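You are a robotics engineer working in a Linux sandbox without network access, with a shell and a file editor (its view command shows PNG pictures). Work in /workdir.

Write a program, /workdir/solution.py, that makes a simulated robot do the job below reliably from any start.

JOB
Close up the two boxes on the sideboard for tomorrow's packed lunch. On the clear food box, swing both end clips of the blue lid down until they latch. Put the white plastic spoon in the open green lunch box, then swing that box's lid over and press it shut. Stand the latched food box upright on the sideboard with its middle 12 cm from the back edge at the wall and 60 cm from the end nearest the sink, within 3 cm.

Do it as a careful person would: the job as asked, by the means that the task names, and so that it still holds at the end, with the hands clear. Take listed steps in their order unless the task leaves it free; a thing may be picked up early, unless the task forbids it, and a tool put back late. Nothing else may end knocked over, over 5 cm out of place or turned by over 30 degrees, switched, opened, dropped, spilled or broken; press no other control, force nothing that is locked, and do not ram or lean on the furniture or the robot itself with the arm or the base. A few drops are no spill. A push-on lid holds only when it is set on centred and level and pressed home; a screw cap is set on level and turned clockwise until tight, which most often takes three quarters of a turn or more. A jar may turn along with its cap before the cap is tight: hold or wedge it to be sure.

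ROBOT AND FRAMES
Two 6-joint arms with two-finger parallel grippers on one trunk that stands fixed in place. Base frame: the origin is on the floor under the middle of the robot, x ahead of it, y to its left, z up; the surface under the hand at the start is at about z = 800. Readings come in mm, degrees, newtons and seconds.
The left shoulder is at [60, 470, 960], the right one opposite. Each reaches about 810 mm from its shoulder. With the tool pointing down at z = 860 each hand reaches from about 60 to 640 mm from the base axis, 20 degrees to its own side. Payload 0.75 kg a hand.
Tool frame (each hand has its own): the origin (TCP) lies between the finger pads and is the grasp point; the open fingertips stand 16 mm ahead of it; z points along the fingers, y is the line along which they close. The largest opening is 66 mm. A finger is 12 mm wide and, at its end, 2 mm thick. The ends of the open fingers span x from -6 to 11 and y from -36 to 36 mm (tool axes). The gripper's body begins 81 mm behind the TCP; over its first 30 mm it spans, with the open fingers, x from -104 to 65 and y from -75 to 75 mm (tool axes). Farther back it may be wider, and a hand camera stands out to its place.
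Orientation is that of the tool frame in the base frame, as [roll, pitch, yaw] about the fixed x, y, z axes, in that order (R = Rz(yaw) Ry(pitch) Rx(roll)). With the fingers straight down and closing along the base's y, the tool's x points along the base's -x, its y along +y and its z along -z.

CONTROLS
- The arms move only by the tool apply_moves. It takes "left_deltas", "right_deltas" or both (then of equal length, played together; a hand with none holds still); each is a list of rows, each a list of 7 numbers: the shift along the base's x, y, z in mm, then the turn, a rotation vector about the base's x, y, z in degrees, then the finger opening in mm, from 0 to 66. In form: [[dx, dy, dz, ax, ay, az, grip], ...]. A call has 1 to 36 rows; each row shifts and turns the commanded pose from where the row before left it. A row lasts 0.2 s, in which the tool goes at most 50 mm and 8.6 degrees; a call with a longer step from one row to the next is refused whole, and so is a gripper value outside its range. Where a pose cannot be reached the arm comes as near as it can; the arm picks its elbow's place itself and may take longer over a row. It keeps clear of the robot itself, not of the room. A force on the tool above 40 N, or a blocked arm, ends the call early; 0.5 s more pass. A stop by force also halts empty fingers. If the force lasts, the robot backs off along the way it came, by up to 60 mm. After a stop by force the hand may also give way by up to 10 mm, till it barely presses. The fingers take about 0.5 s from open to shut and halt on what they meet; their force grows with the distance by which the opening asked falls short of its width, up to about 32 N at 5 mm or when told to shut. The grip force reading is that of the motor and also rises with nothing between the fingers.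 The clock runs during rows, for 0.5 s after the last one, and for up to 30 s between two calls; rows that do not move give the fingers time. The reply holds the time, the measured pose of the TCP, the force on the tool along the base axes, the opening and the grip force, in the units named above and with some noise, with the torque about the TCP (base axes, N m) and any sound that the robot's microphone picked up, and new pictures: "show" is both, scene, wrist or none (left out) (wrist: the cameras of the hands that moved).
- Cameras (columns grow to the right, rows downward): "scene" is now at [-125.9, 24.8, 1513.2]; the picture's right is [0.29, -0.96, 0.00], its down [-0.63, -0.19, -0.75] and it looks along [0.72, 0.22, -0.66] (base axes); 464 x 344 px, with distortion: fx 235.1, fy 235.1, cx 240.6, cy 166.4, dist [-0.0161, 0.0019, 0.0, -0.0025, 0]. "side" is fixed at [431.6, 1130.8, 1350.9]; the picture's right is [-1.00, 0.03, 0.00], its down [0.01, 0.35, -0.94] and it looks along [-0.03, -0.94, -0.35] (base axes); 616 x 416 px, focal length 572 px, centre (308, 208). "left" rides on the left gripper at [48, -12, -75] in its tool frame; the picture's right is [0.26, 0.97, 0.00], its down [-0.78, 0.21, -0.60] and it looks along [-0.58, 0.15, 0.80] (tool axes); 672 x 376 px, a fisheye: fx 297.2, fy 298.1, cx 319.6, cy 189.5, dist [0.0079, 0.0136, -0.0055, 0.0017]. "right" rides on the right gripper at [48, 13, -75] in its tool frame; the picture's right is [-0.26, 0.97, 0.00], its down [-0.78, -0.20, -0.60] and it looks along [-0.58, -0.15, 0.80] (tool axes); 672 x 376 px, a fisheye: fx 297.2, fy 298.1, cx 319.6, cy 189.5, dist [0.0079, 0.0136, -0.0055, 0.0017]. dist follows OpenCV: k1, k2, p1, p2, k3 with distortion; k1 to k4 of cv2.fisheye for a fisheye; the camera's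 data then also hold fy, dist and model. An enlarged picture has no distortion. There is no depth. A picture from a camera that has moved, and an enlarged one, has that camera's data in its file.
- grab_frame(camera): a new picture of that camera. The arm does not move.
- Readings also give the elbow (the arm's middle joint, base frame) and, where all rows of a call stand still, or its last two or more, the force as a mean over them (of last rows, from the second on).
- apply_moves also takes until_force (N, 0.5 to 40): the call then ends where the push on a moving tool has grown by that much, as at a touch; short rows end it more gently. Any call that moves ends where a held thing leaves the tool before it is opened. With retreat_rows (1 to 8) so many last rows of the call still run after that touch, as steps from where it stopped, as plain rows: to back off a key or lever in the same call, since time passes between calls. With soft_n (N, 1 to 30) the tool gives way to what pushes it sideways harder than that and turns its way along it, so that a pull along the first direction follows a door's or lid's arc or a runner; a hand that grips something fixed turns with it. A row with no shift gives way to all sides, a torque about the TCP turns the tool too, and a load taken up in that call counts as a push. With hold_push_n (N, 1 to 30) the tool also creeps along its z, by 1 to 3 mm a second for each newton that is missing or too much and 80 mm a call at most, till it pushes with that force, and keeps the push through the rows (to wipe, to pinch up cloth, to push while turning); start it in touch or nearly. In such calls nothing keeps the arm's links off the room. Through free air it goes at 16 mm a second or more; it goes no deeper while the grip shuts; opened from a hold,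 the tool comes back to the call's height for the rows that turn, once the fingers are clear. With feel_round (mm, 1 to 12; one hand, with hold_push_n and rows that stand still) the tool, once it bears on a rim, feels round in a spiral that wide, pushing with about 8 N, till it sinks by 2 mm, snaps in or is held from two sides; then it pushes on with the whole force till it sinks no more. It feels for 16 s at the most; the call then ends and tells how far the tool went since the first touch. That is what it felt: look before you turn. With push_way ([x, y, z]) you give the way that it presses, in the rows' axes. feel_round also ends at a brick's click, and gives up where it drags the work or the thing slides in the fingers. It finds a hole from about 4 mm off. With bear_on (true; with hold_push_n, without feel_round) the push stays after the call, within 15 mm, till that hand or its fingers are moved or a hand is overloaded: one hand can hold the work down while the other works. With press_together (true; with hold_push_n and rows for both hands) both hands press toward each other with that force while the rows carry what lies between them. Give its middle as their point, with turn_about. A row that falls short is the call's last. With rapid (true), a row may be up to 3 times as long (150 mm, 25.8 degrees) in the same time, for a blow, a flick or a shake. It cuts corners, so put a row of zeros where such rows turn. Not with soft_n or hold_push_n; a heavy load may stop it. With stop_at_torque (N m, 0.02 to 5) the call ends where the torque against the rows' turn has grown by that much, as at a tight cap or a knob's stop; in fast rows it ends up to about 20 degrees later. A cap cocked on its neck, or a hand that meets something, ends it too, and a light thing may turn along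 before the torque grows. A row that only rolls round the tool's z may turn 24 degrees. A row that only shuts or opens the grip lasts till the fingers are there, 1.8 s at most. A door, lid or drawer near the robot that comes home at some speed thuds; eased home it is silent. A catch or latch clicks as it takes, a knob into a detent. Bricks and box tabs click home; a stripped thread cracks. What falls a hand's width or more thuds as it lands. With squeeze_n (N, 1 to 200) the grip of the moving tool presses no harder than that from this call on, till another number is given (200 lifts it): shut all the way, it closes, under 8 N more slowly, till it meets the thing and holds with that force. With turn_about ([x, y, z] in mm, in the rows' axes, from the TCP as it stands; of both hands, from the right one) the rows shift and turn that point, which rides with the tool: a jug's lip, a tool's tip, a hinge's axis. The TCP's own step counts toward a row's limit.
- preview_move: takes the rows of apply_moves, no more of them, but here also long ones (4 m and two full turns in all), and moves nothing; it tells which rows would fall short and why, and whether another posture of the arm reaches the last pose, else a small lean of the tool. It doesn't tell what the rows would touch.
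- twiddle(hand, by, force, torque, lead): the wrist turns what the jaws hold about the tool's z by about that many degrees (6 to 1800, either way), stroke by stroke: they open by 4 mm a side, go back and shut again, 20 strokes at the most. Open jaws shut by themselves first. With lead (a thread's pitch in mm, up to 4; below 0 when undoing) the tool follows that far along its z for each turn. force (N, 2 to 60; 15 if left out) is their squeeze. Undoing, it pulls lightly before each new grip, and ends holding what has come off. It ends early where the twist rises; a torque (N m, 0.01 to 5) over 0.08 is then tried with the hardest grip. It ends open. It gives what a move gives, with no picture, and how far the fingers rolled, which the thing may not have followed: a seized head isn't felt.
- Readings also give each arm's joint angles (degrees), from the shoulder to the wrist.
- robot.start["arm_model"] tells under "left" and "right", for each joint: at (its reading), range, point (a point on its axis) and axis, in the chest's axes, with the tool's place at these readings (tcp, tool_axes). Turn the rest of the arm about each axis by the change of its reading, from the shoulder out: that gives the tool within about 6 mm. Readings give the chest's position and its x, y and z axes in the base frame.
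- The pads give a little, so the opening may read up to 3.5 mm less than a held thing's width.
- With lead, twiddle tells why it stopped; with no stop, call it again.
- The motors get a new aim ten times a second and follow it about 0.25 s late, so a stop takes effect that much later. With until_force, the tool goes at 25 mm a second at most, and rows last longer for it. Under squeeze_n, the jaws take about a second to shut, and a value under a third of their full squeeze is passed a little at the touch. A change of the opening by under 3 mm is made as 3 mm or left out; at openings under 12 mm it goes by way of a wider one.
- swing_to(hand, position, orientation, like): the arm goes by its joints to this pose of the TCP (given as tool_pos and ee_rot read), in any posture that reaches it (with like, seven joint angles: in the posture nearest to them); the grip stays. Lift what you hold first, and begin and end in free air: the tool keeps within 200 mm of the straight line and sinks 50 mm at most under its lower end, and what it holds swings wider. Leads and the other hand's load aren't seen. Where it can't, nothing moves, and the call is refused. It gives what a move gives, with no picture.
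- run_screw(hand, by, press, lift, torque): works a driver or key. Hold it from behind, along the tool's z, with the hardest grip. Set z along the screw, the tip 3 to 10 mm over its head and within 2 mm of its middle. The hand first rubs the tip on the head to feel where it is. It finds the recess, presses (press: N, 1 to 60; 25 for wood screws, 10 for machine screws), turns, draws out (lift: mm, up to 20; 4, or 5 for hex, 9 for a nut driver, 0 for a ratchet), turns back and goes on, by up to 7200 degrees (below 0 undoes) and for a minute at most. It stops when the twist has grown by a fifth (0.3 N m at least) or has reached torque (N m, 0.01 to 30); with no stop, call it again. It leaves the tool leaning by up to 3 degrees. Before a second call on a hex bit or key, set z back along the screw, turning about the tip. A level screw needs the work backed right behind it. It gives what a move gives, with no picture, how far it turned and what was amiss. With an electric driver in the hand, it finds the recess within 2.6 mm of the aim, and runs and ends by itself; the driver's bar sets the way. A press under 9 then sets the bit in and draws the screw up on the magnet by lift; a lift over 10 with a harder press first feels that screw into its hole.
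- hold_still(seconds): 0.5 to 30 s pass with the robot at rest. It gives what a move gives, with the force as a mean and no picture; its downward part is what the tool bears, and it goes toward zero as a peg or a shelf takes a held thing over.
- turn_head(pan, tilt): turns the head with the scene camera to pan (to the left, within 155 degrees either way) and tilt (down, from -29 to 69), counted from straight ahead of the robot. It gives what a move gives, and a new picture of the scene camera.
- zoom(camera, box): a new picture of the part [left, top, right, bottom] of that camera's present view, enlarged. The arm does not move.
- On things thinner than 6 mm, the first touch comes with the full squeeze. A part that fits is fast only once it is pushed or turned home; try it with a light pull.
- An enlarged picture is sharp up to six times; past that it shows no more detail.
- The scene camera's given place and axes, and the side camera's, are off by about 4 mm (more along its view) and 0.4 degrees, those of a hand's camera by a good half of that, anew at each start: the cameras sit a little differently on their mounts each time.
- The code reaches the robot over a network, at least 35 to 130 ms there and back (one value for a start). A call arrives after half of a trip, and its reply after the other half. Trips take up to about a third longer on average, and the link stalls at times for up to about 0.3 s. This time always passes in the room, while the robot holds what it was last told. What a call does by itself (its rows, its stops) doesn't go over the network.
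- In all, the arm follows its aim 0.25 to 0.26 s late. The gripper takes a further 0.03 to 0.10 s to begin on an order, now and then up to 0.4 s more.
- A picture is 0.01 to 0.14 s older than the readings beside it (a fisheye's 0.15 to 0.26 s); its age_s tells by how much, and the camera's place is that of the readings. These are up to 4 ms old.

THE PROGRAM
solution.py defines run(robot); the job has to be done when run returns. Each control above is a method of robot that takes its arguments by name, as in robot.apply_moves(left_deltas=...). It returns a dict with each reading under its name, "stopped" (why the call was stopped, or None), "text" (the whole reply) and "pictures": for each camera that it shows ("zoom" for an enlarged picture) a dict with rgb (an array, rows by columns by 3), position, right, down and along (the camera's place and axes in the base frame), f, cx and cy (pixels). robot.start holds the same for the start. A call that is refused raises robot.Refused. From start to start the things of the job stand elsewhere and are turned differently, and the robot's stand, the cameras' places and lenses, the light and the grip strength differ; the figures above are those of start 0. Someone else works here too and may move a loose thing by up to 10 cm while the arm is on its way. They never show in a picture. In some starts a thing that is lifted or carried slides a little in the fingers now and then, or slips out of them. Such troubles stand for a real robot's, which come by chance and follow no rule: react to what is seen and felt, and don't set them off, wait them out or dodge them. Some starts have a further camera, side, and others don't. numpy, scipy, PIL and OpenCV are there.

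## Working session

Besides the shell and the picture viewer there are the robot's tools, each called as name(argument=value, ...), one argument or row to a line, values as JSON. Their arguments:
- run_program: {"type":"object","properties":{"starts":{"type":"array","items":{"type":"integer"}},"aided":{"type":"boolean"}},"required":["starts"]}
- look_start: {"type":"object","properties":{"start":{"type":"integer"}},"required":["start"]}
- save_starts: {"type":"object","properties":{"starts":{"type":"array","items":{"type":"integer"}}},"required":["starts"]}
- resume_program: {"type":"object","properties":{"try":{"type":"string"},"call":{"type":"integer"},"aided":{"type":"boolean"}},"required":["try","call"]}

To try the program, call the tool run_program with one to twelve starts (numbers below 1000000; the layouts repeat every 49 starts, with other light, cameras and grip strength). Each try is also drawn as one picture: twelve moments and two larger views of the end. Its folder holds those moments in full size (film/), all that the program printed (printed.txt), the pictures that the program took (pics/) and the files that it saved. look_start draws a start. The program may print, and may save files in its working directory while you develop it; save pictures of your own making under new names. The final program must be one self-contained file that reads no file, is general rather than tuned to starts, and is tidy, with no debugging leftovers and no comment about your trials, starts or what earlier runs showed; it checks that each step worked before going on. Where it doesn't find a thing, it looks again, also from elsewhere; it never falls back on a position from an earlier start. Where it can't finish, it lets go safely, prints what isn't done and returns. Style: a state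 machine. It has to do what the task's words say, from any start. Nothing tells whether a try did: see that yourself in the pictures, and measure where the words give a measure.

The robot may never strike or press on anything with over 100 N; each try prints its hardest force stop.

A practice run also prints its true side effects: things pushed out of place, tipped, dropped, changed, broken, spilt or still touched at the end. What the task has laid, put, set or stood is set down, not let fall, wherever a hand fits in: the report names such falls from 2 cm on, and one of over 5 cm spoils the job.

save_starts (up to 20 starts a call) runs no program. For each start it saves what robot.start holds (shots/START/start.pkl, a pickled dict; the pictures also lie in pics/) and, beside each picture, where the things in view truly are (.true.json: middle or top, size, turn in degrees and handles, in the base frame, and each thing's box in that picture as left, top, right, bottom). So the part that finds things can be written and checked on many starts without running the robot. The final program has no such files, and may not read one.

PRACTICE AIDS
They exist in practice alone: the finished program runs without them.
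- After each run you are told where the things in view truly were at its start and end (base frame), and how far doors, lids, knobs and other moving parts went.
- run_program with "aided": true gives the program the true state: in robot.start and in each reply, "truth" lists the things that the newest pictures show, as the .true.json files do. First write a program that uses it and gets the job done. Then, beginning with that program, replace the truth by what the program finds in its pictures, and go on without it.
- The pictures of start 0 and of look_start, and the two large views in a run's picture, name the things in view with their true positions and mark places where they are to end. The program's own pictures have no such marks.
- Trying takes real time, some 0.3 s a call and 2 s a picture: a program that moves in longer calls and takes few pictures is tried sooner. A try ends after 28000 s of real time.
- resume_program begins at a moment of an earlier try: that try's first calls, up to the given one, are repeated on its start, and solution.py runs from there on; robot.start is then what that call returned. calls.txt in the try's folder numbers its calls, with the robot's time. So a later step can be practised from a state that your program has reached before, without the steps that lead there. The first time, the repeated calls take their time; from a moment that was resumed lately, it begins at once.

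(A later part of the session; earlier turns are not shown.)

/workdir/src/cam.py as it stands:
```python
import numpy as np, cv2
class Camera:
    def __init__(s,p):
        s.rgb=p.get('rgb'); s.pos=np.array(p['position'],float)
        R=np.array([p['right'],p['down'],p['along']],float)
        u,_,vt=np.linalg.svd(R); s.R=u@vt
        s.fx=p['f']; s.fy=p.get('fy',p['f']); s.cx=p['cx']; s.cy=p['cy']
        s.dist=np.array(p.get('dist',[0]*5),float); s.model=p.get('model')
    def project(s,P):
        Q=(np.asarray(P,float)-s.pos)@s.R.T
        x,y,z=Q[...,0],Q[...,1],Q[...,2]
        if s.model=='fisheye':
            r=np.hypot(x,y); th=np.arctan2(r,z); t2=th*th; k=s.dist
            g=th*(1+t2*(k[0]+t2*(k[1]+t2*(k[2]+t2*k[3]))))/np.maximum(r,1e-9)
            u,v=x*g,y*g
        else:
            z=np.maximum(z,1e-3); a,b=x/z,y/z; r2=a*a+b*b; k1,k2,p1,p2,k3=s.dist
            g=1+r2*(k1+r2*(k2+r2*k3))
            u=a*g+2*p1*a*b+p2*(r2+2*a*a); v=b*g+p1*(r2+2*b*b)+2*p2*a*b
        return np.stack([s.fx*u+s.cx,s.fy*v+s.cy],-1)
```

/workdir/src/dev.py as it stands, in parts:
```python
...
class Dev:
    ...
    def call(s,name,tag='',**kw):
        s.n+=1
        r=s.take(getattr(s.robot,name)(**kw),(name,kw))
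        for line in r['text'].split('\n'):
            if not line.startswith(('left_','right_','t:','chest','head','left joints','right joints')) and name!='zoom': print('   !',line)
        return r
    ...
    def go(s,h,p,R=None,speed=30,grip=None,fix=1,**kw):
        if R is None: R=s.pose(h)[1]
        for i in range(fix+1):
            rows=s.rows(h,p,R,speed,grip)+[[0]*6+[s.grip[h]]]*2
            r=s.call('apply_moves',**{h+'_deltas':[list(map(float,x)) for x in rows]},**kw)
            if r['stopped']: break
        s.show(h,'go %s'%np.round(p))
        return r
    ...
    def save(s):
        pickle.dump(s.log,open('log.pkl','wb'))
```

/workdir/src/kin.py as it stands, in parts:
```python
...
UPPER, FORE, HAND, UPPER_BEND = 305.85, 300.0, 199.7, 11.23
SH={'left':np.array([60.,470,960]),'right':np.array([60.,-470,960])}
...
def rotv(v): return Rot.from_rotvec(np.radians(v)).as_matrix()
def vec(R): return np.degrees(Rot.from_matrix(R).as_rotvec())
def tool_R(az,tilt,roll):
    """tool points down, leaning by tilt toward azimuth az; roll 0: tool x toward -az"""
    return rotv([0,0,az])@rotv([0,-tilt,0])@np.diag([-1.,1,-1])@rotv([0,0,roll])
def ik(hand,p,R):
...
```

run_program(
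  starts=[0,2,31],
  aided=true,
)

```text
start 0: the program ran to its end; ended at 120 s after 99 calls; force stops 0; side effects: none; picture: runs/009_start0/film.png
truly, at the start (base frame, mm): left food box clip middle [450.0, -167.0, 863.0], turned to 100.0 degrees (shut 0.0, open 100.0); right food box clip middle [450.0, 27.0, 863.0], turned to 100.0 degrees (shut 0.0, open 100.0); plastic spoon middle [382.0, 255.0, 806.0], turned -20.0 degrees; lunch box middle [555.0, 191.0, 821.0], turned -87.0 degrees; lunch box lid middle [667.0, 197.0, 910.0], turned to 105.0 degrees (shut 0.0, open 105.0); food box middle [450.0, -70.0, 830.0], turned 90.0 degrees; lid middle [450.0, -70.0, 859.0], turned 90.0 degrees; fragrant rice box middle [598.0, -310.0, 885.0], turned -90.0 degrees
truly, at the end (base frame, mm): left food box clip middle [450.0, -167.0, 863.0], turned to 100.0 degrees (shut 0.0, open 100.0); right food box clip middle [450.0, 27.0, 863.0], turned to 100.0 degrees (shut 0.0, open 100.0); plastic spoon middle [382.0, 255.0, 806.0], turned -20.0 degrees; lunch box middle [555.0, 191.0, 821.0], turned -87.0 degrees; lunch box lid middle [667.0, 197.0, 910.0], turned to 105.0 degrees (shut 0.0, open 105.0); food box middle [450.0, -70.0, 830.0], turned 90.0 degrees; cereal bowl middle [600.0, 470.0, 834.0], turned 90.0 degrees; lid middle [598.0, -450.0, 907.0], turned -95.0 degrees; fragrant rice box middle [598.0, -310.0, 885.0], turned -90.0 degrees; lid middle [450.0, -70.0, 859.0], turned 90.0 degrees; tea tin middle [598.0, -450.0, 856.0], turned -95.0 degrees; napkin middle [449.0, -671.0, 801.0], its own corners [[297.0, -531.0, 801.0], [309.0, -812.0, 802.0], [592.0, -806.0, 801.0], [581.0, -524.0, 801.0]], 100% lying open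; dial middle [640.0, -570.0, 848.0], turned to 0.0 degrees (shut 0.0, open 355.0); kitchen timer middle [640.0, -570.0, 817.0], turned 90.0 degrees
truly, parts that move: left food box clip turns from 0 (shut) to 100 (open) degrees: 100 at the start, 100 to 100 on the way, 100 at the end; right food box clip turns from 0 (shut) to 100 (open) degrees: 100 at the start, 100 to 100 on the way, 100 at the end; lunch box lid turns from 0 (shut) to 105 (open) degrees: 105 at the start, 105 to 105 on the way, 105 at the end; dial turns from 0 (shut) to 355 (open) degrees: 0 at the start, 0 to 0 on the way, 0 at the end; top sideboard drawer slides from 0 (shut) to 308 (open) mm: 0 at the start, 0 to 0 on the way, 0 at the end
[-178.7, -1.5, -179.7] F [0.0, 1.4, -9.7] g 66.0 | 
   ! the left wrist leant on something, up to 27 N
   ! stops so far: 1
   ! stopped in row 10 (left hand): the arm was blocked; the commanded pose is now the measured one
#56 l go [ 507.  209. 1055.] -> [443.0, 276.4, 1049.3] [-179.4, 7.9, 166.9] F [11.1, -2.8, 4.4] g 66.0 | 
   ! taken
   ! the left forearm leant on something, up to 13 N
   ! stops so far: 1
   ! the left forearm leant on something, up to 17 N
   ! stops so far: 1
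   ! stops so far: 1
   ! stops so far: 1
   ! stops so far: 1
   ! stops so far: 1
   ! stops so far: 1
   ! stops so far: 1
#65 l go [405. 217. 982.] -> [405.6, 217.1, 982.1] [179.5, 45.2, 169.5] F [10.0, -11.4, -0.8] g 66.0 | 
   ! taken
   ! stops so far: 1
   ! stops so far: 1
   ! stops so far: 1
   ! stops so far: 1
   ! stops so far: 1
   ! stops so far: 1
   ! left hand out of reach, approached as far as the arm can: row 3 (row 3: the arm can't take that pose from this posture; short by 8.0 mm and 2.0 degrees)
   ! stops so far: 1
   ! left hand out of reach, approached as far as the arm can: row 1 (row 1: the arm can't take that pose from this posture; short by 14.0 mm and 5.0 degrees)
   ! stops so far: 1
#74 l go [417. 307. 938.] -> [409.9, 264.3, 958.5] [-177.1, 52.8, 156.0] F [11.6, -10.1, -2.6] g 66.0 | 
   ! taken
   ! stops so far: 1
   ! stops so far: 1
   ! stops so far: 1
   ! stops so far: 1
   ! stops so far: 1
   ! stops so far: 1
   ! left hand out of reach, approached as far as the arm can: row 1 (row 1: the arm can't take that pose from this posture; short by 9.0 mm and 5.0 degrees)
   ! stops so far: 1
   ! left hand out of reach, approached as far as the arm can: row 1 (row 1: the arm can't take that pose from this posture; short by 9.0 mm and 6.0 degrees)
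   ! stops so far: 1
#83 l go [ 447.  264. 1016.] -> [408.4, 266.6, 954.1] [-179.3, 51.9, 152.1] F [-2.6, -2.8, -2.0] g 66.0 | 
   ! taken
   ! stops so far: 1
   ! stops so far: 1
   ! stops so far: 1
   ! stops so far: 1
   ! left hand out of reach, approached as far as the arm can: row 1 (row 1: the arm can't take that pose from this posture; short by 4.0 mm and 5.0 degrees)
   ! stops so far: 1
   ! stops so far: 1
   ! stops so far: 1
   ! stops so far: 1
#92 l go [415. 259. 993.] -> [414.9, 259.4, 990.6] [-143.1, 26.8, -151.1] F [0.1, -1.7, -8.2] g 66.0 | 
   ! taken
   ! stops so far: 1
   ! stops so far: 1
   ! stops so far: 1
   ! stops so far: 1
   ! stops so far: 1
   ! stops so far: 1

start 2: the program ran to its end; ended at 115 s after 99 calls; force stops 0; side effects: none; picture: runs/009_start2/film.png
truly, at the start (base frame, mm): left food box clip middle [450.0, -267.0, 863.0], turned to 100.0 degrees (shut 0.0, open 100.0); right food box clip middle [450.0, -72.0, 863.0], turned to 100.0 degrees (shut 0.0, open 100.0); plastic spoon middle [321.0, 206.0, 806.0], turned -67.0 degrees; lunch box middle [522.0, 100.0, 821.0], turned -89.0 degrees; lunch box lid middle [634.0, 102.0, 910.0], turned to 105.0 degrees (shut 0.0, open 105.0); food box middle [450.0, -170.0, 830.0], turned 90.0 degrees; sideboard top top [488.0, -250.0, 800.0], turned -90.0 degrees; napkin middle [450.0, -771.0, 801.0], its own corners [[297.0, -631.0, 801.0], [309.0, -912.0, 802.0], [593.0, -905.0, 801.0], [581.0, -624.0, 801.0]], 100% lying open; lid middle [450.0, -170.0, 859.0], turned 90.0 degrees; lid middle [598.0, -550.0, 907.0], turned -95.0 degrees; dial middle [640.0, -670.0, 848.0], turned to 0.0 degrees (shut 0.0, open 355.0); tea tin middle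 [598.0, -550.0, 856.0], turned -95.0 degrees; kitchen timer middle [640.0, -670.0, 817.0], turned 90.0 degrees
truly, at the end (base frame, mm): left food box clip middle [450.0, -267.0, 863.0], turned to 100.0 degrees (shut 0.0, open 100.0); right food box clip middle [450.0, -72.0, 863.0], turned to 100.0 degrees (shut 0.0, open 100.0); plastic spoon middle [321.0, 206.0, 806.0], turned -67.0 degrees; lunch box middle [522.0, 100.0, 821.0], turned -89.0 degrees; lunch box lid middle [634.0, 102.0, 910.0], turned to 105.0 degrees (shut 0.0, open 105.0); food box middle [450.0, -170.0, 830.0], turned 90.0 degrees; cereal bowl middle [600.0, 370.0, 834.0], turned 90.0 degrees; lid middle [450.0, -170.0, 859.0], turned 90.0 degrees; fragrant rice box middle [598.0, -410.0, 885.0], turned -90.0 degrees; lid middle [598.0, -550.0, 907.0], turned -95.0 degrees; tea tin middle [598.0, -550.0, 856.0], turned -95.0 degrees; top sideboard drawer middle [422.0, -250.0, 630.0], slid to 0.0 (shut 0.0, open 308.0)
truly, parts that move: left food box clip turns from 0 (shut) to 100 (open) degrees: 100 at the start, 100 to 100 on the way, 100 at the end; right food box clip turns from 0 (shut) to 100 (open) degrees: 100 at the start, 100 to 100 on the way, 100 at the end; lunch box lid turns from 0 (shut) to 105 (open) degrees: 105 at the start, 105 to 105 on the way, 105 at the end; dial turns from 0 (shut) to 355 (open) degrees: 0 at the start, 0 to 0 on the way, 0 at the end; kettle switch turns from 0 (shut) to 14 (open) degrees: 0 at the start, 0 to 0 on the way, 0 at the end; top sideboard drawer slides from 0 (shut) to 308 (open) mm: 0 at the start, 0 to 0 on the way, 0 at the end
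far: 3
   ! stops so far: 3
   ! stops so far: 3
   ! stops so far: 3
   ! left hand out of reach, approached as far as the arm can: row 5 (row 5: the arm can't take that pose from this posture; short by 15.0 mm and 5.0 degrees)
   ! stops so far: 3
   ! left hand out of reach, approached as far as the arm can: row 1 (row 1: joint 4, 6 at its end (1 is at the shoulder); short by 9.0 mm and 3.0 degrees)
   ! stops so far: 3
#74 l go [384. 216. 938.] -> [381.8, 209.4, 945.1] [175.6, 58.8, 137.0] F [6.9, -10.1, -1.1] g 66.1 | 
   ! taken
   ! stops so far: 3
   ! stops so far: 3
   ! stops so far: 3
   ! stops so far: 3
   ! stops so far: 3
   ! stops so far: 3
   ! left hand out of reach, approached as far as the arm can: row 2 (row 2: the arm can't take that pose from this posture; short by 11.0 mm and 5.0 degrees)
   ! stops so far: 3
   ! left hand out of reach, approached as far as the arm can: row 1 (row 1: the arm can't take that pose from this posture; short by 12.0 mm and 6.0 degrees)
   ! stops so far: 3
#83 l go [ 414.  173. 1016.] -> [387.5, 202.8, 958.2] [170.2, 52.4, 128.9] F [-6.4, 0.9, -6.2] g 66.1 | 
   ! taken
   ! left hand out of reach, approached as far as the arm can: row 1 (row 1: the arm can't take that pose from this posture; short by 4.0 mm and 3.0 degrees)
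   ! stops so far: 3
   ! left hand out of reach, approached as far as the arm can: row 1 (row 1: the arm can't take that pose from this posture; short by 4.0 mm and 3.0 degrees)
   ! stops so far: 3
   ! stops so far: 3
   ! stops so far: 3
   ! stops so far: 3
   ! stops so far: 3
   ! left hand out of reach, approached as far as the arm can: row 1 (row 1: the arm can't take that pose from this posture; short by 4.0 mm and 5.0 degrees)
   ! stops so far: 3
   ! left hand out of reach, approached as far as the arm can: row 1 (row 1: the arm can't take that pose from this posture; short by 5.0 mm and 6.0 degrees)
   ! stops so far: 3
#92 l go [382. 168. 993.] -> [388.8, 201.7, 960.4] [173.1, 53.1, 132.7] F [-4.2, 0.5, -3.6] g 66.1 | 
   ! taken
   ! stops so far: 3
   ! stops so far: 3
   ! stops so far: 3
   ! stops so far: 3
   ! left hand out of reach, approached as far as the arm can: row 1 (row 1: the arm can't take that pose from this posture; short by 12.0 mm and 0.0 degrees)
   ! stops so far: 3
   ! left hand out of reach, approached as far as the arm can: row 1 (row 1: the arm can't take that pose from this posture; short by 10.0 mm and 0.0 degrees)
   ! stops so far: 3

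start 31: the program ran to its end; ended at 117 s after 98 calls; force stops 0; side effects: none; picture: runs/009_start31/film.png
truly, at the start (base frame, mm): left food box clip middle [450.0, -167.0, 863.0], turned to 100.0 degrees (shut 0.0, open 100.0); right food box clip middle [450.0, 27.0, 863.0], turned to 100.0 degrees (shut 0.0, open 100.0); plastic spoon middle [320.0, 197.0, 806.0], turned -71.0 degrees; lunch box middle [511.0, 189.0, 821.0], turned -102.0 degrees; lunch box lid middle [620.0, 166.0, 910.0], turned to 105.0 degrees (shut 0.0, open 105.0); food box middle [450.0, -70.0, 830.0], turned 90.0 degrees; sideboard top top [488.0, -150.0, 800.0], turned -90.0 degrees; napkin middle [449.0, -671.0, 801.0], its own corners [[297.0, -531.0, 801.0], [309.0, -812.0, 802.0], [592.0, -806.0, 801.0], [581.0, -524.0, 801.0]], 100% lying open; lid middle [450.0, -70.0, 859.0], turned 90.0 degrees; lid middle [598.0, -450.0, 907.0], turned -95.0 degrees; dial middle [640.0, -570.0, 848.0], turned to 0.0 degrees (shut 0.0, open 355.0); kitchen timer middle [640.0, -570.0, 817.0], turned 90.0 degrees; tea tin middle [598.0, -450.0, 856.0], turned -95.0 degrees
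truly, at the end (base frame, mm): left food box clip middle [450.0, -167.0, 863.0], turned to 100.0 degrees (shut 0.0, open 100.0); right food box clip middle [450.0, 27.0, 863.0], turned to 100.0 degrees (shut 0.0, open 100.0); plastic spoon middle [320.0, 197.0, 806.0], turned -71.0 degrees; lunch box middle [511.0, 189.0, 821.0], turned -102.0 degrees; lunch box lid middle [620.0, 166.0, 910.0], turned to 105.0 degrees (shut 0.0, open 105.0); food box middle [450.0, -70.0, 830.0], turned 90.0 degrees; lid middle [598.0, -450.0, 907.0], turned -95.0 degrees; fragrant rice box middle [598.0, -310.0, 885.0], turned -90.0 degrees; tea tin middle [598.0, -450.0, 856.0], turned -95.0 degrees; cereal bowl middle [600.0, 470.0, 834.0], turned 90.0 degrees; lid middle [450.0, -70.0, 859.0], turned 90.0 degrees; napkin middle [449.0, -671.0, 801.0], its own corners [[297.0, -531.0, 801.0], [309.0, -812.0, 802.0], [592.0, -806.0, 801.0], [581.0, -524.0, 801.0]], 100% lying open; dial middle [640.0, -570.0, 848.0], turned to 0.0 degrees (shut 0.0, open 355.0); kitchen timer middle [640.0, -570.0, 817.0], turned 90.0 degrees
truly, parts that move: left food box clip turns from 0 (shut) to 100 (open) degrees: 100 at the start, 100 to 100 on the way, 100 at the end; right food box clip turns from 0 (shut) to 100 (open) degrees: 100 at the start, 100 to 100 on the way, 100 at the end; lunch box lid turns from 0 (shut) to 105 (open) degrees: 105 at the start, 105 to 105 on the way, 105 at the end; dial turns from 0 (shut) to 355 (open) degrees: 0 at the start, 0 to 0 on the way, 0 at the end; top sideboard drawer slides from 0 (shut) to 308 (open) mm: 0 at the start, 0 to 0 on the way, 0 at the end
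6, 2.0, 7.7] g 65.9 | 
   ! taken
#47 r go [ 376. -191.  948.] -> [376.7, -191.6, 949.2] [-130.9, 8.1, -56.2] F [12.5, 10.5, -3.1] g 65.9 | 
   ! taken
   ! right hand out of reach, approached as far as the arm can: row 1 (row 1: the arm can't take that pose from this posture; short by 6.0 mm and 6.0 degrees)
   ! right hand out of reach, approached as far as the arm can: row 1 (row 1: the arm can't take that pose from this posture; short by 7.0 mm and 7.0 degrees)
#55 r go [ 280 -400 1000] -> [278.8, -398.5, 993.1] [-179.1, -2.0, -179.9] F [0.9, 1.3, -7.6] g 65.9 | 
   ! the left wrist leant on something, up to 45 N
   ! stops so far: 1
   ! stopped in row 10 (left hand): the arm was blocked; the commanded pose is now the measured one
#56 l go [ 463.  207. 1055.] -> [429.3, 260.6, 1053.8] [-178.3, 8.1, 166.6] F [7.0, 0.3, 1.5] g 65.9 | 
   ! taken
   ! the left wrist leant on something, up to 7 N
   ! stops so far: 1
   ! the left wrist leant on something, up to 4 N
   ! stops so far: 1
   ! the left wrist leant on something, up to 11 N
   ! stops so far: 1
   ! the left wrist leant on something, up to 7 N
   ! stops so far: 1
   ! stops so far: 1
   ! the left wrist leant on something, up to 5 N
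   ! stops so far: 1
   ! the left forearm leant on something, up to 18 N
   ! stops so far: 2
   ! stopped in row 3 (left hand): the arm was blocked; the commanded pose is now the measured one
#64 l go [361. 215. 982.] -> [420.3, 257.4, 1041.4] [-179.4, 11.5, 166.5] F [-14.1, 6.9, -7.4] g 65.9 | 
   ! taken
   ! stops so far: 2
   ! stops so far: 2
   ! stops so far: 2
   ! stops so far: 2
   ! stops so far: 2
   ! stops so far: 2
   ! stops so far: 2
   ! stops so far: 2
#73 l go [373. 305. 938.] -> [373.5, 305.3, 938.7] [180.0, 60.4, 140.3] F [1.3, 1.1, 6.8] g 65.9 | 
   ! taken
   ! stops so far: 2
   ! stops so far: 2
   ! stops so far: 2
   ! stops so far: 2
   ! stops so far: 2
   ! stops so far: 2
   ! stops so far: 2
   ! stops so far: 2
#82 l go [ 403.  262. 1016.] -> [403.5, 262.5, 1015.6] [156.1, 25.8, 104.7] F [-9.3, 7.4, -4.1] g 65.9 | 
   ! taken
   ! stops so far: 2
   ! stops so far: 2
   ! stops so far: 2
   ! stops so far: 2
   ! stops so far: 2
   ! stops so far: 2
   ! stops so far: 2
   ! stops so far: 2
#91 l go [371. 257. 993.] -> [370.2, 255.3, 993.2] [-142.7, 27.3, -151.1] F [10.6, -9.7, 0.1] g 65.9 | 
   ! taken
   ! stops so far: 2
   ! stops so far: 2
   ! stops so far: 2
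   ! stops so far: 2
   ! stops so far: 2
   ! stops so far: 2
```

```bash
cd /workdir; cat >> src/kin.py <<'E'
def fk(hand,q):
    s=1 if hand=='left' else -1
    Rz=rotv([0,0,-s*q[0]]); e=SH[hand]+Rz@rotv([0,q[1]+UPPER_BEND,0])@[0,0,UPPER]
    Rf=Rz@rotv([0,q[1]+q[3],0]); w=e+Rf@[0,0,FORE]
    R4=Rf@rotv([0,0,-s*q[4]]); R=R4@rotv([0,q[5],0])@rotv([0,0,-s*q[6]])
    p=w+HAND*R[:,2]
    ax=np.array([[0,0,-s],Rz[:,1],Rz[:,1],-s*Rf[:,2],R4[:,1],-s*R[:,2]]); pts=np.array([SH[hand],SH[hand],e,w,w,w])
    J=np.hstack([np.cross(ax,p-pts)/1000,ax])
    return p,R,J
E
cat > t2.py <<'E'
exec(open('src/cam.py').read()); exec(open('src/kin.py').read())
import pickle
import matplotlib
E
python3 t2.py; cat > t2.py <<'E'
exec(open('src/cam.py').read()); exec(open('src/kin.py').read())
import pickle
np.set_printoptions(suppress=True,linewidth=200,precision=2)
I=[0,1,3,4,5,6]
for run in ('009_start0','009_start2','009_start31'):
  L=pickle.load(open(f'runs/{run}/log.pkl','rb'))
  h='right'
  r=L[0][1]; p=np.array(r[h+'_tool_pos']); R=Rot.from_euler('xyz',r[h+'_ee_rot'],degrees=True).as_matrix()
  print(run,'start',p,r[h+'_ee_rot'])
  X=[];Y=[]
  for tag,r in L[1:]:
    if tag[0]!='apply_moves' or h+'_deltas' not in tag[1]: continue
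    if 'out of reach' in r['text'] or r['stopped']: break
    for row in tag[1][h+'_deltas']: p=p+row[:3]; R=rotv(row[3:6])@R
    k=ik(h,p,R)
    q=np.array(r[h+'_joint angles']); pm,Rm,J=fk(h,q)
    k2=ik(h,np.array(r[h+'_tool_pos']),Rot.from_euler('xyz',r[h+'_ee_rot'],degrees=True).as_matrix())
    if k is None or k[0][5]<20: continue
    tau=J@np.r_[r[h+'_force'],r[h+'_ft_torque']]
    X.append(tau); Y.append((k[0]-k2[0])[I])
  X=np.array(X);Y=np.array(Y); print(len(X),'fk err',pm-r[h+'_tool_pos'])
  for j in range(6):
    A=np.c_[X[:,j],np.ones(len(X))]; c=np.linalg.lstsq(A,Y[:,j],rcond=None)[0]
    print(j,'kp %.0f'%(-57.3/c[0]),'off %.2f'%c[1],'res %.2f'%np.std(Y[:,j]-A@c),'tau',np.percentile(X[:,j],[5,25,50,75,95]),'lag',np.percentile(Y[:,j],[5,25,50,75,95]))
E
python3 t2.py
```

```text
009_start0 start [ 273.6  -97.3 1086.1] [-179.3, -0.3, 179.9]
17 fk err [ 10.2  -16.74  -0.19]
0 kp 706 off 0.53 res 0.26 tau [-1.19 -0.97 -0.29  0.17  0.67] lag [0.19 0.36 0.49 0.79 0.94]
1 kp -515 off -0.40 res 0.79 tau [-0.94  0.07  0.86  1.88  2.57] lag [-1.2  -1.12 -0.59  0.62  0.81]
2 kp 395 off -0.17 res 0.36 tau [-4.7  -4.12 -0.86  4.01  6.05] lag [-1.12 -0.83 -0.14  0.49  0.92]
3 kp -38 off -0.34 res 0.98 tau [-0.41  0.06  0.14  0.33  0.43] lag [-1.13 -1.06 -0.56  0.52  1.71]
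4 kp -358 off -0.96 res 0.99 tau [-3.41 -1.45 -0.9   1.46  3.78] lag [-2.31 -2.02 -1.18  0.17  0.24]
5 kp -7 off 0.18 res 0.50 tau [-0.11 -0.08  0.01  0.06  0.09] lag [-1.3  -0.01  0.33  0.83  0.99]
009_start2 start [ 293.1 -744.9 1083.5] [179.6, -0.6, 179.9]
17 fk err [ 14.8  -28.62   2.09]
0 kp -25063 off -0.26 res 0.25 tau [-0.63 -0.27  0.14  0.4   1.65] lag [-0.65 -0.39 -0.24 -0.14  0.11]
1 kp 1089 off 0.62 res 0.62 tau [-1.97 -1.26 -0.74  0.93  1.81] lag [-0.29  0.19  0.84  1.11  1.27]
2 kp 602 off -0.29 res 0.36 tau [-3.81 -2.92  0.67  4.7   5.26] lag [-1.2  -0.74 -0.37 -0.16  0.4 ]
3 kp -470 off 0.53 res 0.51 tau [-0.79 -0.21  0.01  0.12  0.65] lag [-0.2   0.04  0.74  0.91  1.28]
4 kp -24197 off -0.23 res 0.43 tau [-1.65 -0.14  0.91  1.72  3.25] lag [-0.85 -0.52 -0.17  0.05  0.47]
5 kp 50 off -0.63 res 0.28 tau [-0.09 -0.02  0.01  0.02  0.08] lag [-1.2  -0.73 -0.57 -0.41 -0.28]
009_start31 start [ 339.2 -697.4 1080.6] [179.5, -0.5, -179.7]
17 fk err [ 11.09 -17.89  -1.03]
0 kp 856 off -0.38 res 0.15 tau [-1.4  -0.58 -0.45  0.07  0.7 ] lag [-0.54 -0.47 -0.39 -0.27 -0.15]
1 kp 1986 off -0.37 res 0.66 tau [-2.07 -0.51  1.57  2.41  3.33] lag [-1.14 -0.96 -0.62  0.25  0.63]
2 kp 651 off -0.63 res 0.43 tau [-4.61 -3.6  -2.73  4.34  6.13] lag [-1.46 -0.93 -0.64 -0.47  0.17]
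3 kp 8726 off 0.10 res 0.75 tau [-0.41 -0.18  0.06  0.29  0.45] lag [-1.01 -0.59  0.63  0.68  1.01]
4 kp 3541 off 0.40 res 0.55 tau [-2.55 -1.6  -0.56  1.96  3.87] lag [-0.28  0.02  0.36  0.76  1.27]
5 kp 745 off -0.19 res 0.62 tau [-0.11 -0.03  0.    0.06  0.11] lag [-0.95 -0.63 -0.47  0.29  0.82]Traceback (most recent call last):
  File "/workdir/t2.py", line 3, in <module>
    import matplotlib
ModuleNotFoundError: No module named 'matplotlib'
```

```bash
cd /workdir; cat > t3.py <<'E'
exec(open('src/cam.py').read()); exec(open('src/kin.py').read())
import pickle
np.set_printoptions(suppress=True,linewidth=200,precision=2)
L=pickle.load(open(f'runs/009_start31/log.pkl','rb'))
for i in (10,19,28,37,46,73,82,91):
  r=L[i][1]; h='right' if i<55 else 'left'
  p=np.array(r[h+'_tool_pos']); R=Rot.from_euler('xyz',r[h+'_ee_rot'],degrees=True).as_matrix()
  q=np.array(r[h+'_joint angles']); k=ik(h,p,R)[0]; a,b,_=fk(h,k); c,d,_=fk(h,q)
  print(q,k,a-p,vec(b@R.T),c-p,vec(d@R.T))
E
python3 t3.py
```

```text
[44.8 19.9  0.  78.2 -2.9 72.1 16.2] [44.76 19.85  0.   78.28 -2.89 71.96 16.21] [0. 0. 0.] [ 0. -0.  0.] [-0.34  0.15 -0.01] [-0.09  0.07  0.05]
[ 30.7   6.8   0.  122.3  65.8  23.5 -85.1] [ 30.66   6.82   0.   122.32  65.85  23.57 -85.1 ] [-0. -0.  0.] [-0. -0. -0.] [0.1  0.19 0.3 ] [-0.03 -0.1   0.03]
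[ 40.8   4.9   0.  124.7  25.5   6.2 -29.2] [ 40.81   4.91   0.   124.72  26.4    6.16 -30.02] [-0. -0.  0.] [ 0. -0. -0.] [ 0.14 -0.26  0.03] [-0.11 -0.04 -0.  ]
[ 47.1   4.    0.  106.5  -9.2  40.4  73.3] [ 47.12   4.     0.   106.55  -9.22  40.39  73.29] [-0. -0.  0.] [-0.  0.  0.] [0.24 0.09 0.31] [ 0.05 -0.01 -0.04]
[ 42.3  -3.7   0.  132.1 -19.2   4.4 -59.7] [ 42.29  -3.75   0.   132.11 -18.37   4.34 -60.51] [0. 0. 0.] [ 0. -0.  0.] [ 0.1  -0.15 -0.35] [-0.1   0.01 -0.03]
[  16.6  -12.5    0.   152.1  130.1   26.4 -145.2] [  16.65  -12.48    0.    152.08  130.32   26.53 -145.36] [-0.  0. -0.] [ 0.  0. -0.] [-0.23  0.44 -0.54] [0.13 0.11 0.02]
[ 31.7 -11.1   0.  117.7  -1.8  38.9 -37.1] [ 31.67 -11.14   0.   117.77  -1.71  38.79 -37.09] [ 0.  0. -0.] [0. 0. 0.] [ 0.02 -0.03  0.02] [ 0.12  0.01 -0.07]
[ 37.4 -17.6   0.  133.2 -14.9  20.3  68.8] [ 37.45 -17.58   0.   133.18 -15.25  20.28  69.17] [-0.  0.  0.] [-0. -0. -0.] [-0.21  0.12 -0.17] [-0.01  0.07 -0.05]
```

```bash
cd /workdir; cat > exp1.py <<'E'
def run(robot):
    sys.stdout=open('out.txt','w')
    D=Dev(robot); D.watch=()
    rng=np.random.default_rng(int(robot.start['left_tool_pos'][0]))
    try:
        D.go('right',[280,-400,1000],tool_R(0,0,0),fix=0)
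        D.go('left',[280,420,1000],tool_R(0,0,0),fix=0)
        for P,A in (([350,250,980],[30,10,0]),([420,170,980],[40,40,40]),([300,500,930],[0,0,-60])):
            D.go('right',np.array(P)*[1,-1,1],tool_R(*A),fix=0)
            D.go('left',P,tool_R(-A[0],A[1],-A[2]),fix=0)
            for i in range(8):
                d=rng.normal(size=(2,3))*rng.choice([3,12]); v=rng.normal(size=(2,3))*rng.choice([0,3.])
                n=rng.choice([2,5])
                for sg in (1,-1):
                    D.call('apply_moves',**{h+'_deltas':[[*(sg*d[k]/n).tolist(),*(sg*v[k]/n).tolist(),66]]*n+[[0]*6+[66]]*1 for k,h in enumerate(SH)})
    finally:
        D.save(); sys.stdout.flush()
E
sed -i '1s/.*/import pickle,sys/' src/dev.py
cat src/cam.py src/kin.py src/dev.py exp1.py > solution.py
```

```text
(no output)
```

run_program(
  starts=[3,14],
  aided=true,
)

```text
start 3: the program ran to its end; ended at 92 s after 56 calls; force stops 0; side effects: none; picture: runs/010_start3/film.png
truly, at the start (base frame, mm): left food box clip middle [500.0, -217.0, 863.0], turned to 100.0 degrees (shut 0.0, open 100.0); right food box clip middle [500.0, -23.0, 863.0], turned to 100.0 degrees (shut 0.0, open 100.0); plastic spoon middle [393.0, 137.0, 806.0], turned -139.0 degrees; lunch box middle [587.0, 198.0, 821.0], turned 88.0 degrees; lunch box lid middle [475.0, 201.0, 910.0], turned to 105.0 degrees (shut 0.0, open 105.0); food box middle [500.0, -120.0, 830.0], turned 90.0 degrees; lid middle [500.0, -120.0, 859.0], turned 90.0 degrees
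truly, at the end (base frame, mm): left food box clip middle [500.0, -217.0, 863.0], turned to 100.0 degrees (shut 0.0, open 100.0); right food box clip middle [500.0, -23.0, 863.0], turned to 100.0 degrees (shut 0.0, open 100.0); plastic spoon middle [393.0, 137.0, 806.0], turned -139.0 degrees; lunch box middle [587.0, 198.0, 821.0], turned 88.0 degrees; lunch box lid middle [475.0, 201.0, 910.0], turned to 105.0 degrees (shut 0.0, open 105.0); food box middle [500.0, -120.0, 830.0], turned 90.0 degrees; sideboard top top [538.0, -200.0, 800.0], turned -90.0 degrees; napkin middle [499.0, -721.0, 801.0], its own corners [[347.0, -581.0, 801.0], [359.0, -862.0, 802.0], [642.0, -856.0, 801.0], [631.0, -574.0, 801.0]], 100% lying open; lid middle [648.0, -500.0, 907.0], turned -95.0 degrees; tea tin middle [648.0, -500.0, 856.0], turned -95.0 degrees; cereal bowl middle [650.0, 420.0, 834.0], turned 90.0 degrees; fragrant rice box middle [648.0, -360.0, 885.0], turned -90.0 degrees; kettle switch middle [351.0, 903.0, 948.0], turned to 0.0 degrees (shut 0.0, open 14.0); dial middle [690.0, -620.0, 848.0], turned to 0.0 degrees (shut 0.0, open 355.0); kitchen timer middle [690.0, -620.0, 817.0], turned 90.0 degrees; lid middle [500.0, -120.0, 859.0], turned 90.0 degrees
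truly, parts that move: left food box clip turns from 0 (shut) to 100 (open) degrees: 100 at the start, 100 to 100 on the way, 100 at the end; right food box clip turns from 0 (shut) to 100 (open) degrees: 100 at the start, 100 to 100 on the way, 100 at the end; lunch box lid turns from 0 (shut) to 105 (open) degrees: 105 at the start, 105 to 105 on the way, 105 at the end; top sideboard drawer slides from 0 (shut) to 308 (open) mm: 0 at the start, 0 to 0 on the way, 0 at the end; dial turns from 0 (shut) to 355 (open) degrees: 0 at the start, 0 to 0 on the way, 0 at the end; kettle switch turns from 0 (shut) to 14 (open) degrees: 0 at the start, 0 to 0 on the way, 0 at the end

start 14: the program ran to its end; ended at 99 s after 56 calls; force stops 0; side effects: none; picture: runs/010_start14/film.png
truly, at the start (base frame, mm): left food box clip middle [450.0, -267.0, 863.0], turned to 100.0 degrees (shut 0.0, open 100.0); right food box clip middle [450.0, -73.0, 863.0], turned to 100.0 degrees (shut 0.0, open 100.0); plastic spoon middle [320.0, 111.0, 806.0], turned -83.0 degrees; lunch box middle [483.0, 25.0, 821.0], turned 2.0 degrees; lunch box lid middle [479.0, 137.0, 910.0], turned to 105.0 degrees (shut 0.0, open 105.0); food box middle [450.0, -170.0, 830.0], turned 90.0 degrees; sideboard top top [488.0, -250.0, 800.0], turned -90.0 degrees; lid middle [450.0, -170.0, 859.0], turned 90.0 degrees
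truly, at the end (base frame, mm): left food box clip middle [450.0, -267.0, 863.0], turned to 100.0 degrees (shut 0.0, open 100.0); right food box clip middle [450.0, -73.0, 863.0], turned to 100.0 degrees (shut 0.0, open 100.0); plastic spoon middle [320.0, 111.0, 806.0], turned -83.0 degrees; lunch box middle [478.0, 32.0, 821.0], turned -2.0 degrees; lunch box lid middle [482.0, 143.0, 910.0], turned to 105.0 degrees (shut 0.0, open 105.0); food box middle [450.0, -170.0, 830.0], turned 90.0 degrees; sideboard top top [488.0, -250.0, 800.0], turned -90.0 degrees; lid middle [598.0, -550.0, 907.0], turned -95.0 degrees; tea tin middle [598.0, -550.0, 856.0], turned -95.0 degrees; fragrant rice box middle [598.0, -410.0, 885.0], turned -90.0 degrees; napkin middle [449.0, -771.0, 801.0], its own corners [[297.0, -631.0, 801.0], [309.0, -912.0, 802.0], [592.0, -906.0, 801.0], [581.0, -624.0, 801.0]], 100% lying open; cereal bowl middle [600.0, 370.0, 834.0], turned 90.0 degrees; kettle switch middle [301.0, 853.0, 948.0], turned to 0.0 degrees (shut 0.0, open 14.0); lid middle [450.0, -170.0, 859.0], turned 90.0 degrees; dial middle [640.0, -670.0, 848.0], turned to 0.0 degrees (shut 0.0, open 355.0); kitchen timer middle [640.0, -670.0, 817.0], turned 90.0 degrees
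truly, parts that move: left food box clip turns from 0 (shut) to 100 (open) degrees: 100 at the start, 100 to 100 on the way, 100 at the end; right food box clip turns from 0 (shut) to 100 (open) degrees: 100 at the start, 100 to 100 on the way, 100 at the end; lunch box lid turns from 0 (shut) to 105 (open) degrees: 105 at the start, 105 to 105 on the way, 105 at the end; top sideboard drawer slides from 0 (shut) to 308 (open) mm: 0 at the start, 0 to 0 on the way, 0 at the end; kettle switch turns from 0 (shut) to 14 (open) degrees: 0 at the start, 0 to 0 on the way, 0 at the end; dial turns from 0 (shut) to 355 (open) degrees: 0 at the start, 0 to 0 on the way, 0 at the end
```

```bash
cd /workdir; cat > t2.py <<'E'
exec(open('src/cam.py').read()); exec(open('src/kin.py').read())
import pickle
from scipy.optimize import minimize_scalar
np.set_printoptions(suppress=True,linewidth=200,precision=2)
I=[0,1,3,4,5,6]
def pose(r,h): return np.array(r[h+'_tool_pos']),Rot.from_euler('xyz',r[h+'_ee_rot'],degrees=True).as_matrix()
for run in ('010_start3','010_start14'):
 L=pickle.load(open(f'runs/{run}/log.pkl','rb'))
 for h in SH:
  p,R=pose(L[0][1],h)
  QC=[ik(h,p,R)[0][I]];idx=[];QM=[];TAU=[]
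  for tag,r in L[1:]:
    if tag[0]!='apply_moves' or h+'_deltas' not in tag[1]: continue
    if 'out of reach' in r['text'] or r['stopped']: print('brk');break
    for row in tag[1][h+'_deltas']:
        p=p+row[:3]; R=rotv(row[3:6])@R; QC.append(ik(h,p,R)[0][I])
    idx.append(len(QC)-1); q=ik(h,*pose(r,h))[0]; QM.append(q[I]); TAU.append(fk(h,q)[2]@np.r_[r[h+'_force'],r[h+'_ft_torque']])
  QC=np.array(QC);QM=np.array(QM);TAU=np.array(TAU)
  out=[]
  for j in range(6):
    def sim(b):
        q=QC[0,j];o=[]
        for c in QC[:,j]:
            q=np.clip(q,c-b,c+b); o.append(q)
        return np.array(o)[idx]-QM[:,j]
    bs=np.arange(0,1.6,.05); e=[np.std(sim(b)) for b in bs]; b=bs[np.argmin(e)]
    out.append('b %.2f off %.2f sd %.2f/%.2f'%(b,sim(b).mean(),min(e),e[0]))
  print(run,h,' | '.join(out))
  if run=='010_start3' and h=='right':
    for k in range(18,36): print((QC[idx[k]]-QC[idx[k-1]]),(QC[idx[k]]-QM[k]),TAU[k])
E
python3 t2.py
```

```text
010_start3 left b 0.15 off 0.78 sd 0.35/0.37 | b 0.75 off -0.00 sd 0.26/0.66 | b 0.45 off -0.11 sd 0.63/0.75 | b 0.10 off -1.17 sd 0.42/0.42 | b 0.20 off -0.69 sd 0.86/0.89 | b 0.20 off 1.51 sd 0.41/0.45
010_start3 right b 0.15 off 0.80 sd 0.41/0.44 | b 0.85 off 0.12 sd 0.35/0.81 | b 0.40 off -0.10 sd 0.75/0.86 | b 0.10 off -1.25 sd 0.47/0.48 | b 0.15 off -0.84 sd 1.07/1.08 | b 0.25 off 1.60 sd 0.53/0.56
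[  2.43   4.05   2.53  -1.93 -36.68  35.  ] [ 0.58  1.18 -0.6  -2.1   0.22  2.44] [-0.45 -2.72 -2.64 -0.01 -0.66  0.07]
[-1.99 -2.   -1.72  3.14  3.64 -4.38] [ 0.23 -0.76 -1.37 -1.84  0.64  1.97] [ 0.42  3.94  3.58  0.02  0.9  -0.04]
[ 1.99  2.    1.72 -3.14 -3.64  4.38] [ 0.6   1.21 -0.68 -1.99  0.34  2.2 ] [-0.61 -3.04 -3.37 -0.08 -0.99  0.04]
[ -0.3   -2.25   6.17   3.83 -12.25  -0.62] [ 0.24 -0.52 -0.54 -3.27 -0.01  3.47] [ 0.67  1.01 -3.7   0.01 -1.58 -0.06]
[ 0.3   2.25 -6.17 -3.83 12.25  0.62] [ 0.48  1.32 -1.56 -1.29  0.64  1.44] [-0.79  0.82  4.53 -0.03  2.07  0.06]
[-3.36  0.67 -3.67  4.98  2.91 -7.03] [ 0.2   1.26 -1.58 -1.2   0.66  1.28] [ 0.44  0.98  5.17  0.01  2.4  -0.02]
[ 3.36 -0.67  3.67 -4.98 -2.91  7.03] [ 0.52  0.66 -0.41 -1.48 -0.17  1.71] [-0.85 -1.31 -3.38 -0.1  -1.3   0.08]
[  2.81   2.36  -2.93 -10.95   5.28  15.4 ] [ 0.77  1.24 -1.3  -1.64  0.72  2.13] [-0.78  0.26  3.82  0.12  2.    0.06]
[ -2.81  -2.36   2.93  10.95  -5.28 -15.4 ] [ 0.35 -0.86 -0.35 -1.69  0.11  1.78] [ 1.01  0.66 -4.52  0.12 -2.31 -0.01]
[-0.12  0.22 -0.55  0.24  0.33 -0.32] [ 0.43 -0.59 -0.92 -1.91  0.42  2.11] [0.51 3.23 2.2  0.12 0.37 0.  ]
[ 0.12 -0.22  0.55 -0.24 -0.33  0.32] [ 0.54 -0.82 -0.37 -1.69  0.16  1.89] [-0.65  0.5  -4.06 -0.1  -2.03  0.04]
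[ 2.27  1.51 -1.63 -3.34  0.33  4.73] [ 0.54  0.7  -1.38 -1.43  0.55  1.62] [-0.64  1.17  4.57  0.05  2.25  0.06]
[-2.27 -1.51  1.63  3.34 -0.33 -4.73] [ 0.28 -0.79 -0.4  -1.62  0.22  1.7 ] [ 0.58  0.42 -4.59 -0.02 -2.36 -0.08]
[ 0.14  0.65 -0.98 -3.32  0.82  2.43] [ 0.46 -0.08 -1.16 -2.02  0.32  1.93] [-0.06  2.83  4.04  0.08  1.47  0.02]
[-0.14 -0.65  0.98  3.32 -0.82 -2.43] [ 0.3  -0.8  -0.18 -0.86 -0.2   1.09] [ 0.31  0.79 -3.59  0.04 -1.94  0.02]
[ 0.19 -3.8  -0.13  0.28  3.93 -0.23] [ 0.41 -1.03 -0.33 -0.59  0.12  0.82] [-0.46  1.98 -0.82 -0.18 -1.1  -0.06]
[-0.19  3.8   0.13 -0.28 -3.93  0.23] [ 0.24  1.2  -0.46 -1.12 -0.02  1.14] [ 1.09 -3.02 -3.1   0.13 -0.87 -0.03]
[ -46.91  -16.76   20.91    3.56   35.75 -110.27] [ 1.45 -0.84  1.25 -1.3  -2.07  2.09] [ 0.46 -0.22 -4.35  0.54 -3.1   0.1 ]
010_start14 left b 0.15 off 0.84 sd 0.41/0.45 | b 0.85 off 0.04 sd 0.28/0.80 | b 0.30 off 0.26 sd 0.78/0.86 | b 0.10 off -1.36 sd 0.43/0.44 | b 0.10 off -1.22 sd 1.25/1.25 | b 0.20 off 1.66 sd 0.48/0.51
010_start14 right b 0.15 off 0.52 sd 0.20/0.26 | b 1.00 off -0.08 sd 0.17/0.79 | b 0.60 off 0.06 sd 0.64/0.83 | b 0.10 off -1.24 sd 0.33/0.34 | b 0.10 off -0.92 sd 1.01/1.02 | b 0.25 off 1.34 sd 0.32/0.38
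```

```bash
cd /workdir; cat > t2.py <<'E'
exec(open('src/cam.py').read()); exec(open('src/kin.py').read())
import pickle
from scipy.optimize import least_squares
np.set_printoptions(suppress=True,linewidth=200,precision=2)
I=[0,1,3,4,5,6]
def pose(r,h): return np.array(r[h+'_tool_pos']),Rot.from_euler('xyz',r[h+'_ee_rot'],degrees=True).as_matrix()
for run in ('010_start3','010_start14'):
 L=pickle.load(open(f'runs/{run}/log.pkl','rb'))
 for h in SH:
  def res(x):
    p,R=pose(L[0][1],h); p=p+x[:3]; R=rotv(x[3:6])@R
    q=ik(h,p,R)[0][I]; b=np.abs(x[6:12]); o=[]
    for tag,r in L[1:]:
      if h+'_deltas' not in tag[1]: continue
      for row in tag[1][h+'_deltas']:
        p=p+row[:3]; R=rotv(row[3:6])@R; c=ik(h,p,R)[0][I]; q=np.clip(q,c-b,c+b)
      o.append(q-ik(h,*pose(r,h))[0][I]-np.r_[0,x[12:14],0,x[14],0])
    return np.array(o)
  s=least_squares(lambda x:np.r_[res(x).ravel(),x[12:]*.1],np.r_[np.zeros(6),.15,.9,.5,.2,.2,.2,0,0,0],diff_step=None,max_nfev=12)
  x=s.x; p,R=pose(L[0][1],h)
  print(run,h,'p0',p+x[:3],Rot.from_matrix(rotv(x[3:6])@R).as_euler('xyz',degrees=True),'b',x[6:12],'sag',x[12:],'sd',res(x).std(0))
E
python3 t2.py
```

```text
010_start3 left p0 [ 261.96  126.81 1093.19] [-179.78    0.12  179.91] b [0.19 0.72 0.43 0.17 0.21 0.23] sag [-0.82 -0.39  0.14] sd [0.15 0.24 0.12 0.31 0.2  0.35]
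010_start3 right p0 [ 265.87 -114.67 1135.45] [ 179.75    0.03 -179.98] b [0.16 0.86 0.46 0.22 0.19 0.21] sag [-1.15 -0.35  0.41] sd [0.15 0.28 0.14 0.29 0.15 0.32]
010_start14 left p0 [ 277.65   81.87 1097.05] [-179.49    0.18  179.89] b [0.17 0.87 0.46 0.2  0.27 0.2 ] sag [-1.14 -0.3   0.18] sd [0.15 0.27 0.11 0.32 0.17 0.44]
010_start14 right p0 [ 249.68 -147.78 1095.79] [ 179.68    0.15 -179.8 ] b [0.17 0.85 0.48 0.13 0.24 0.17] sag [-0.94 -0.66  0.35] sd [0.09 0.24 0.14 0.2  0.18 0.24]
```

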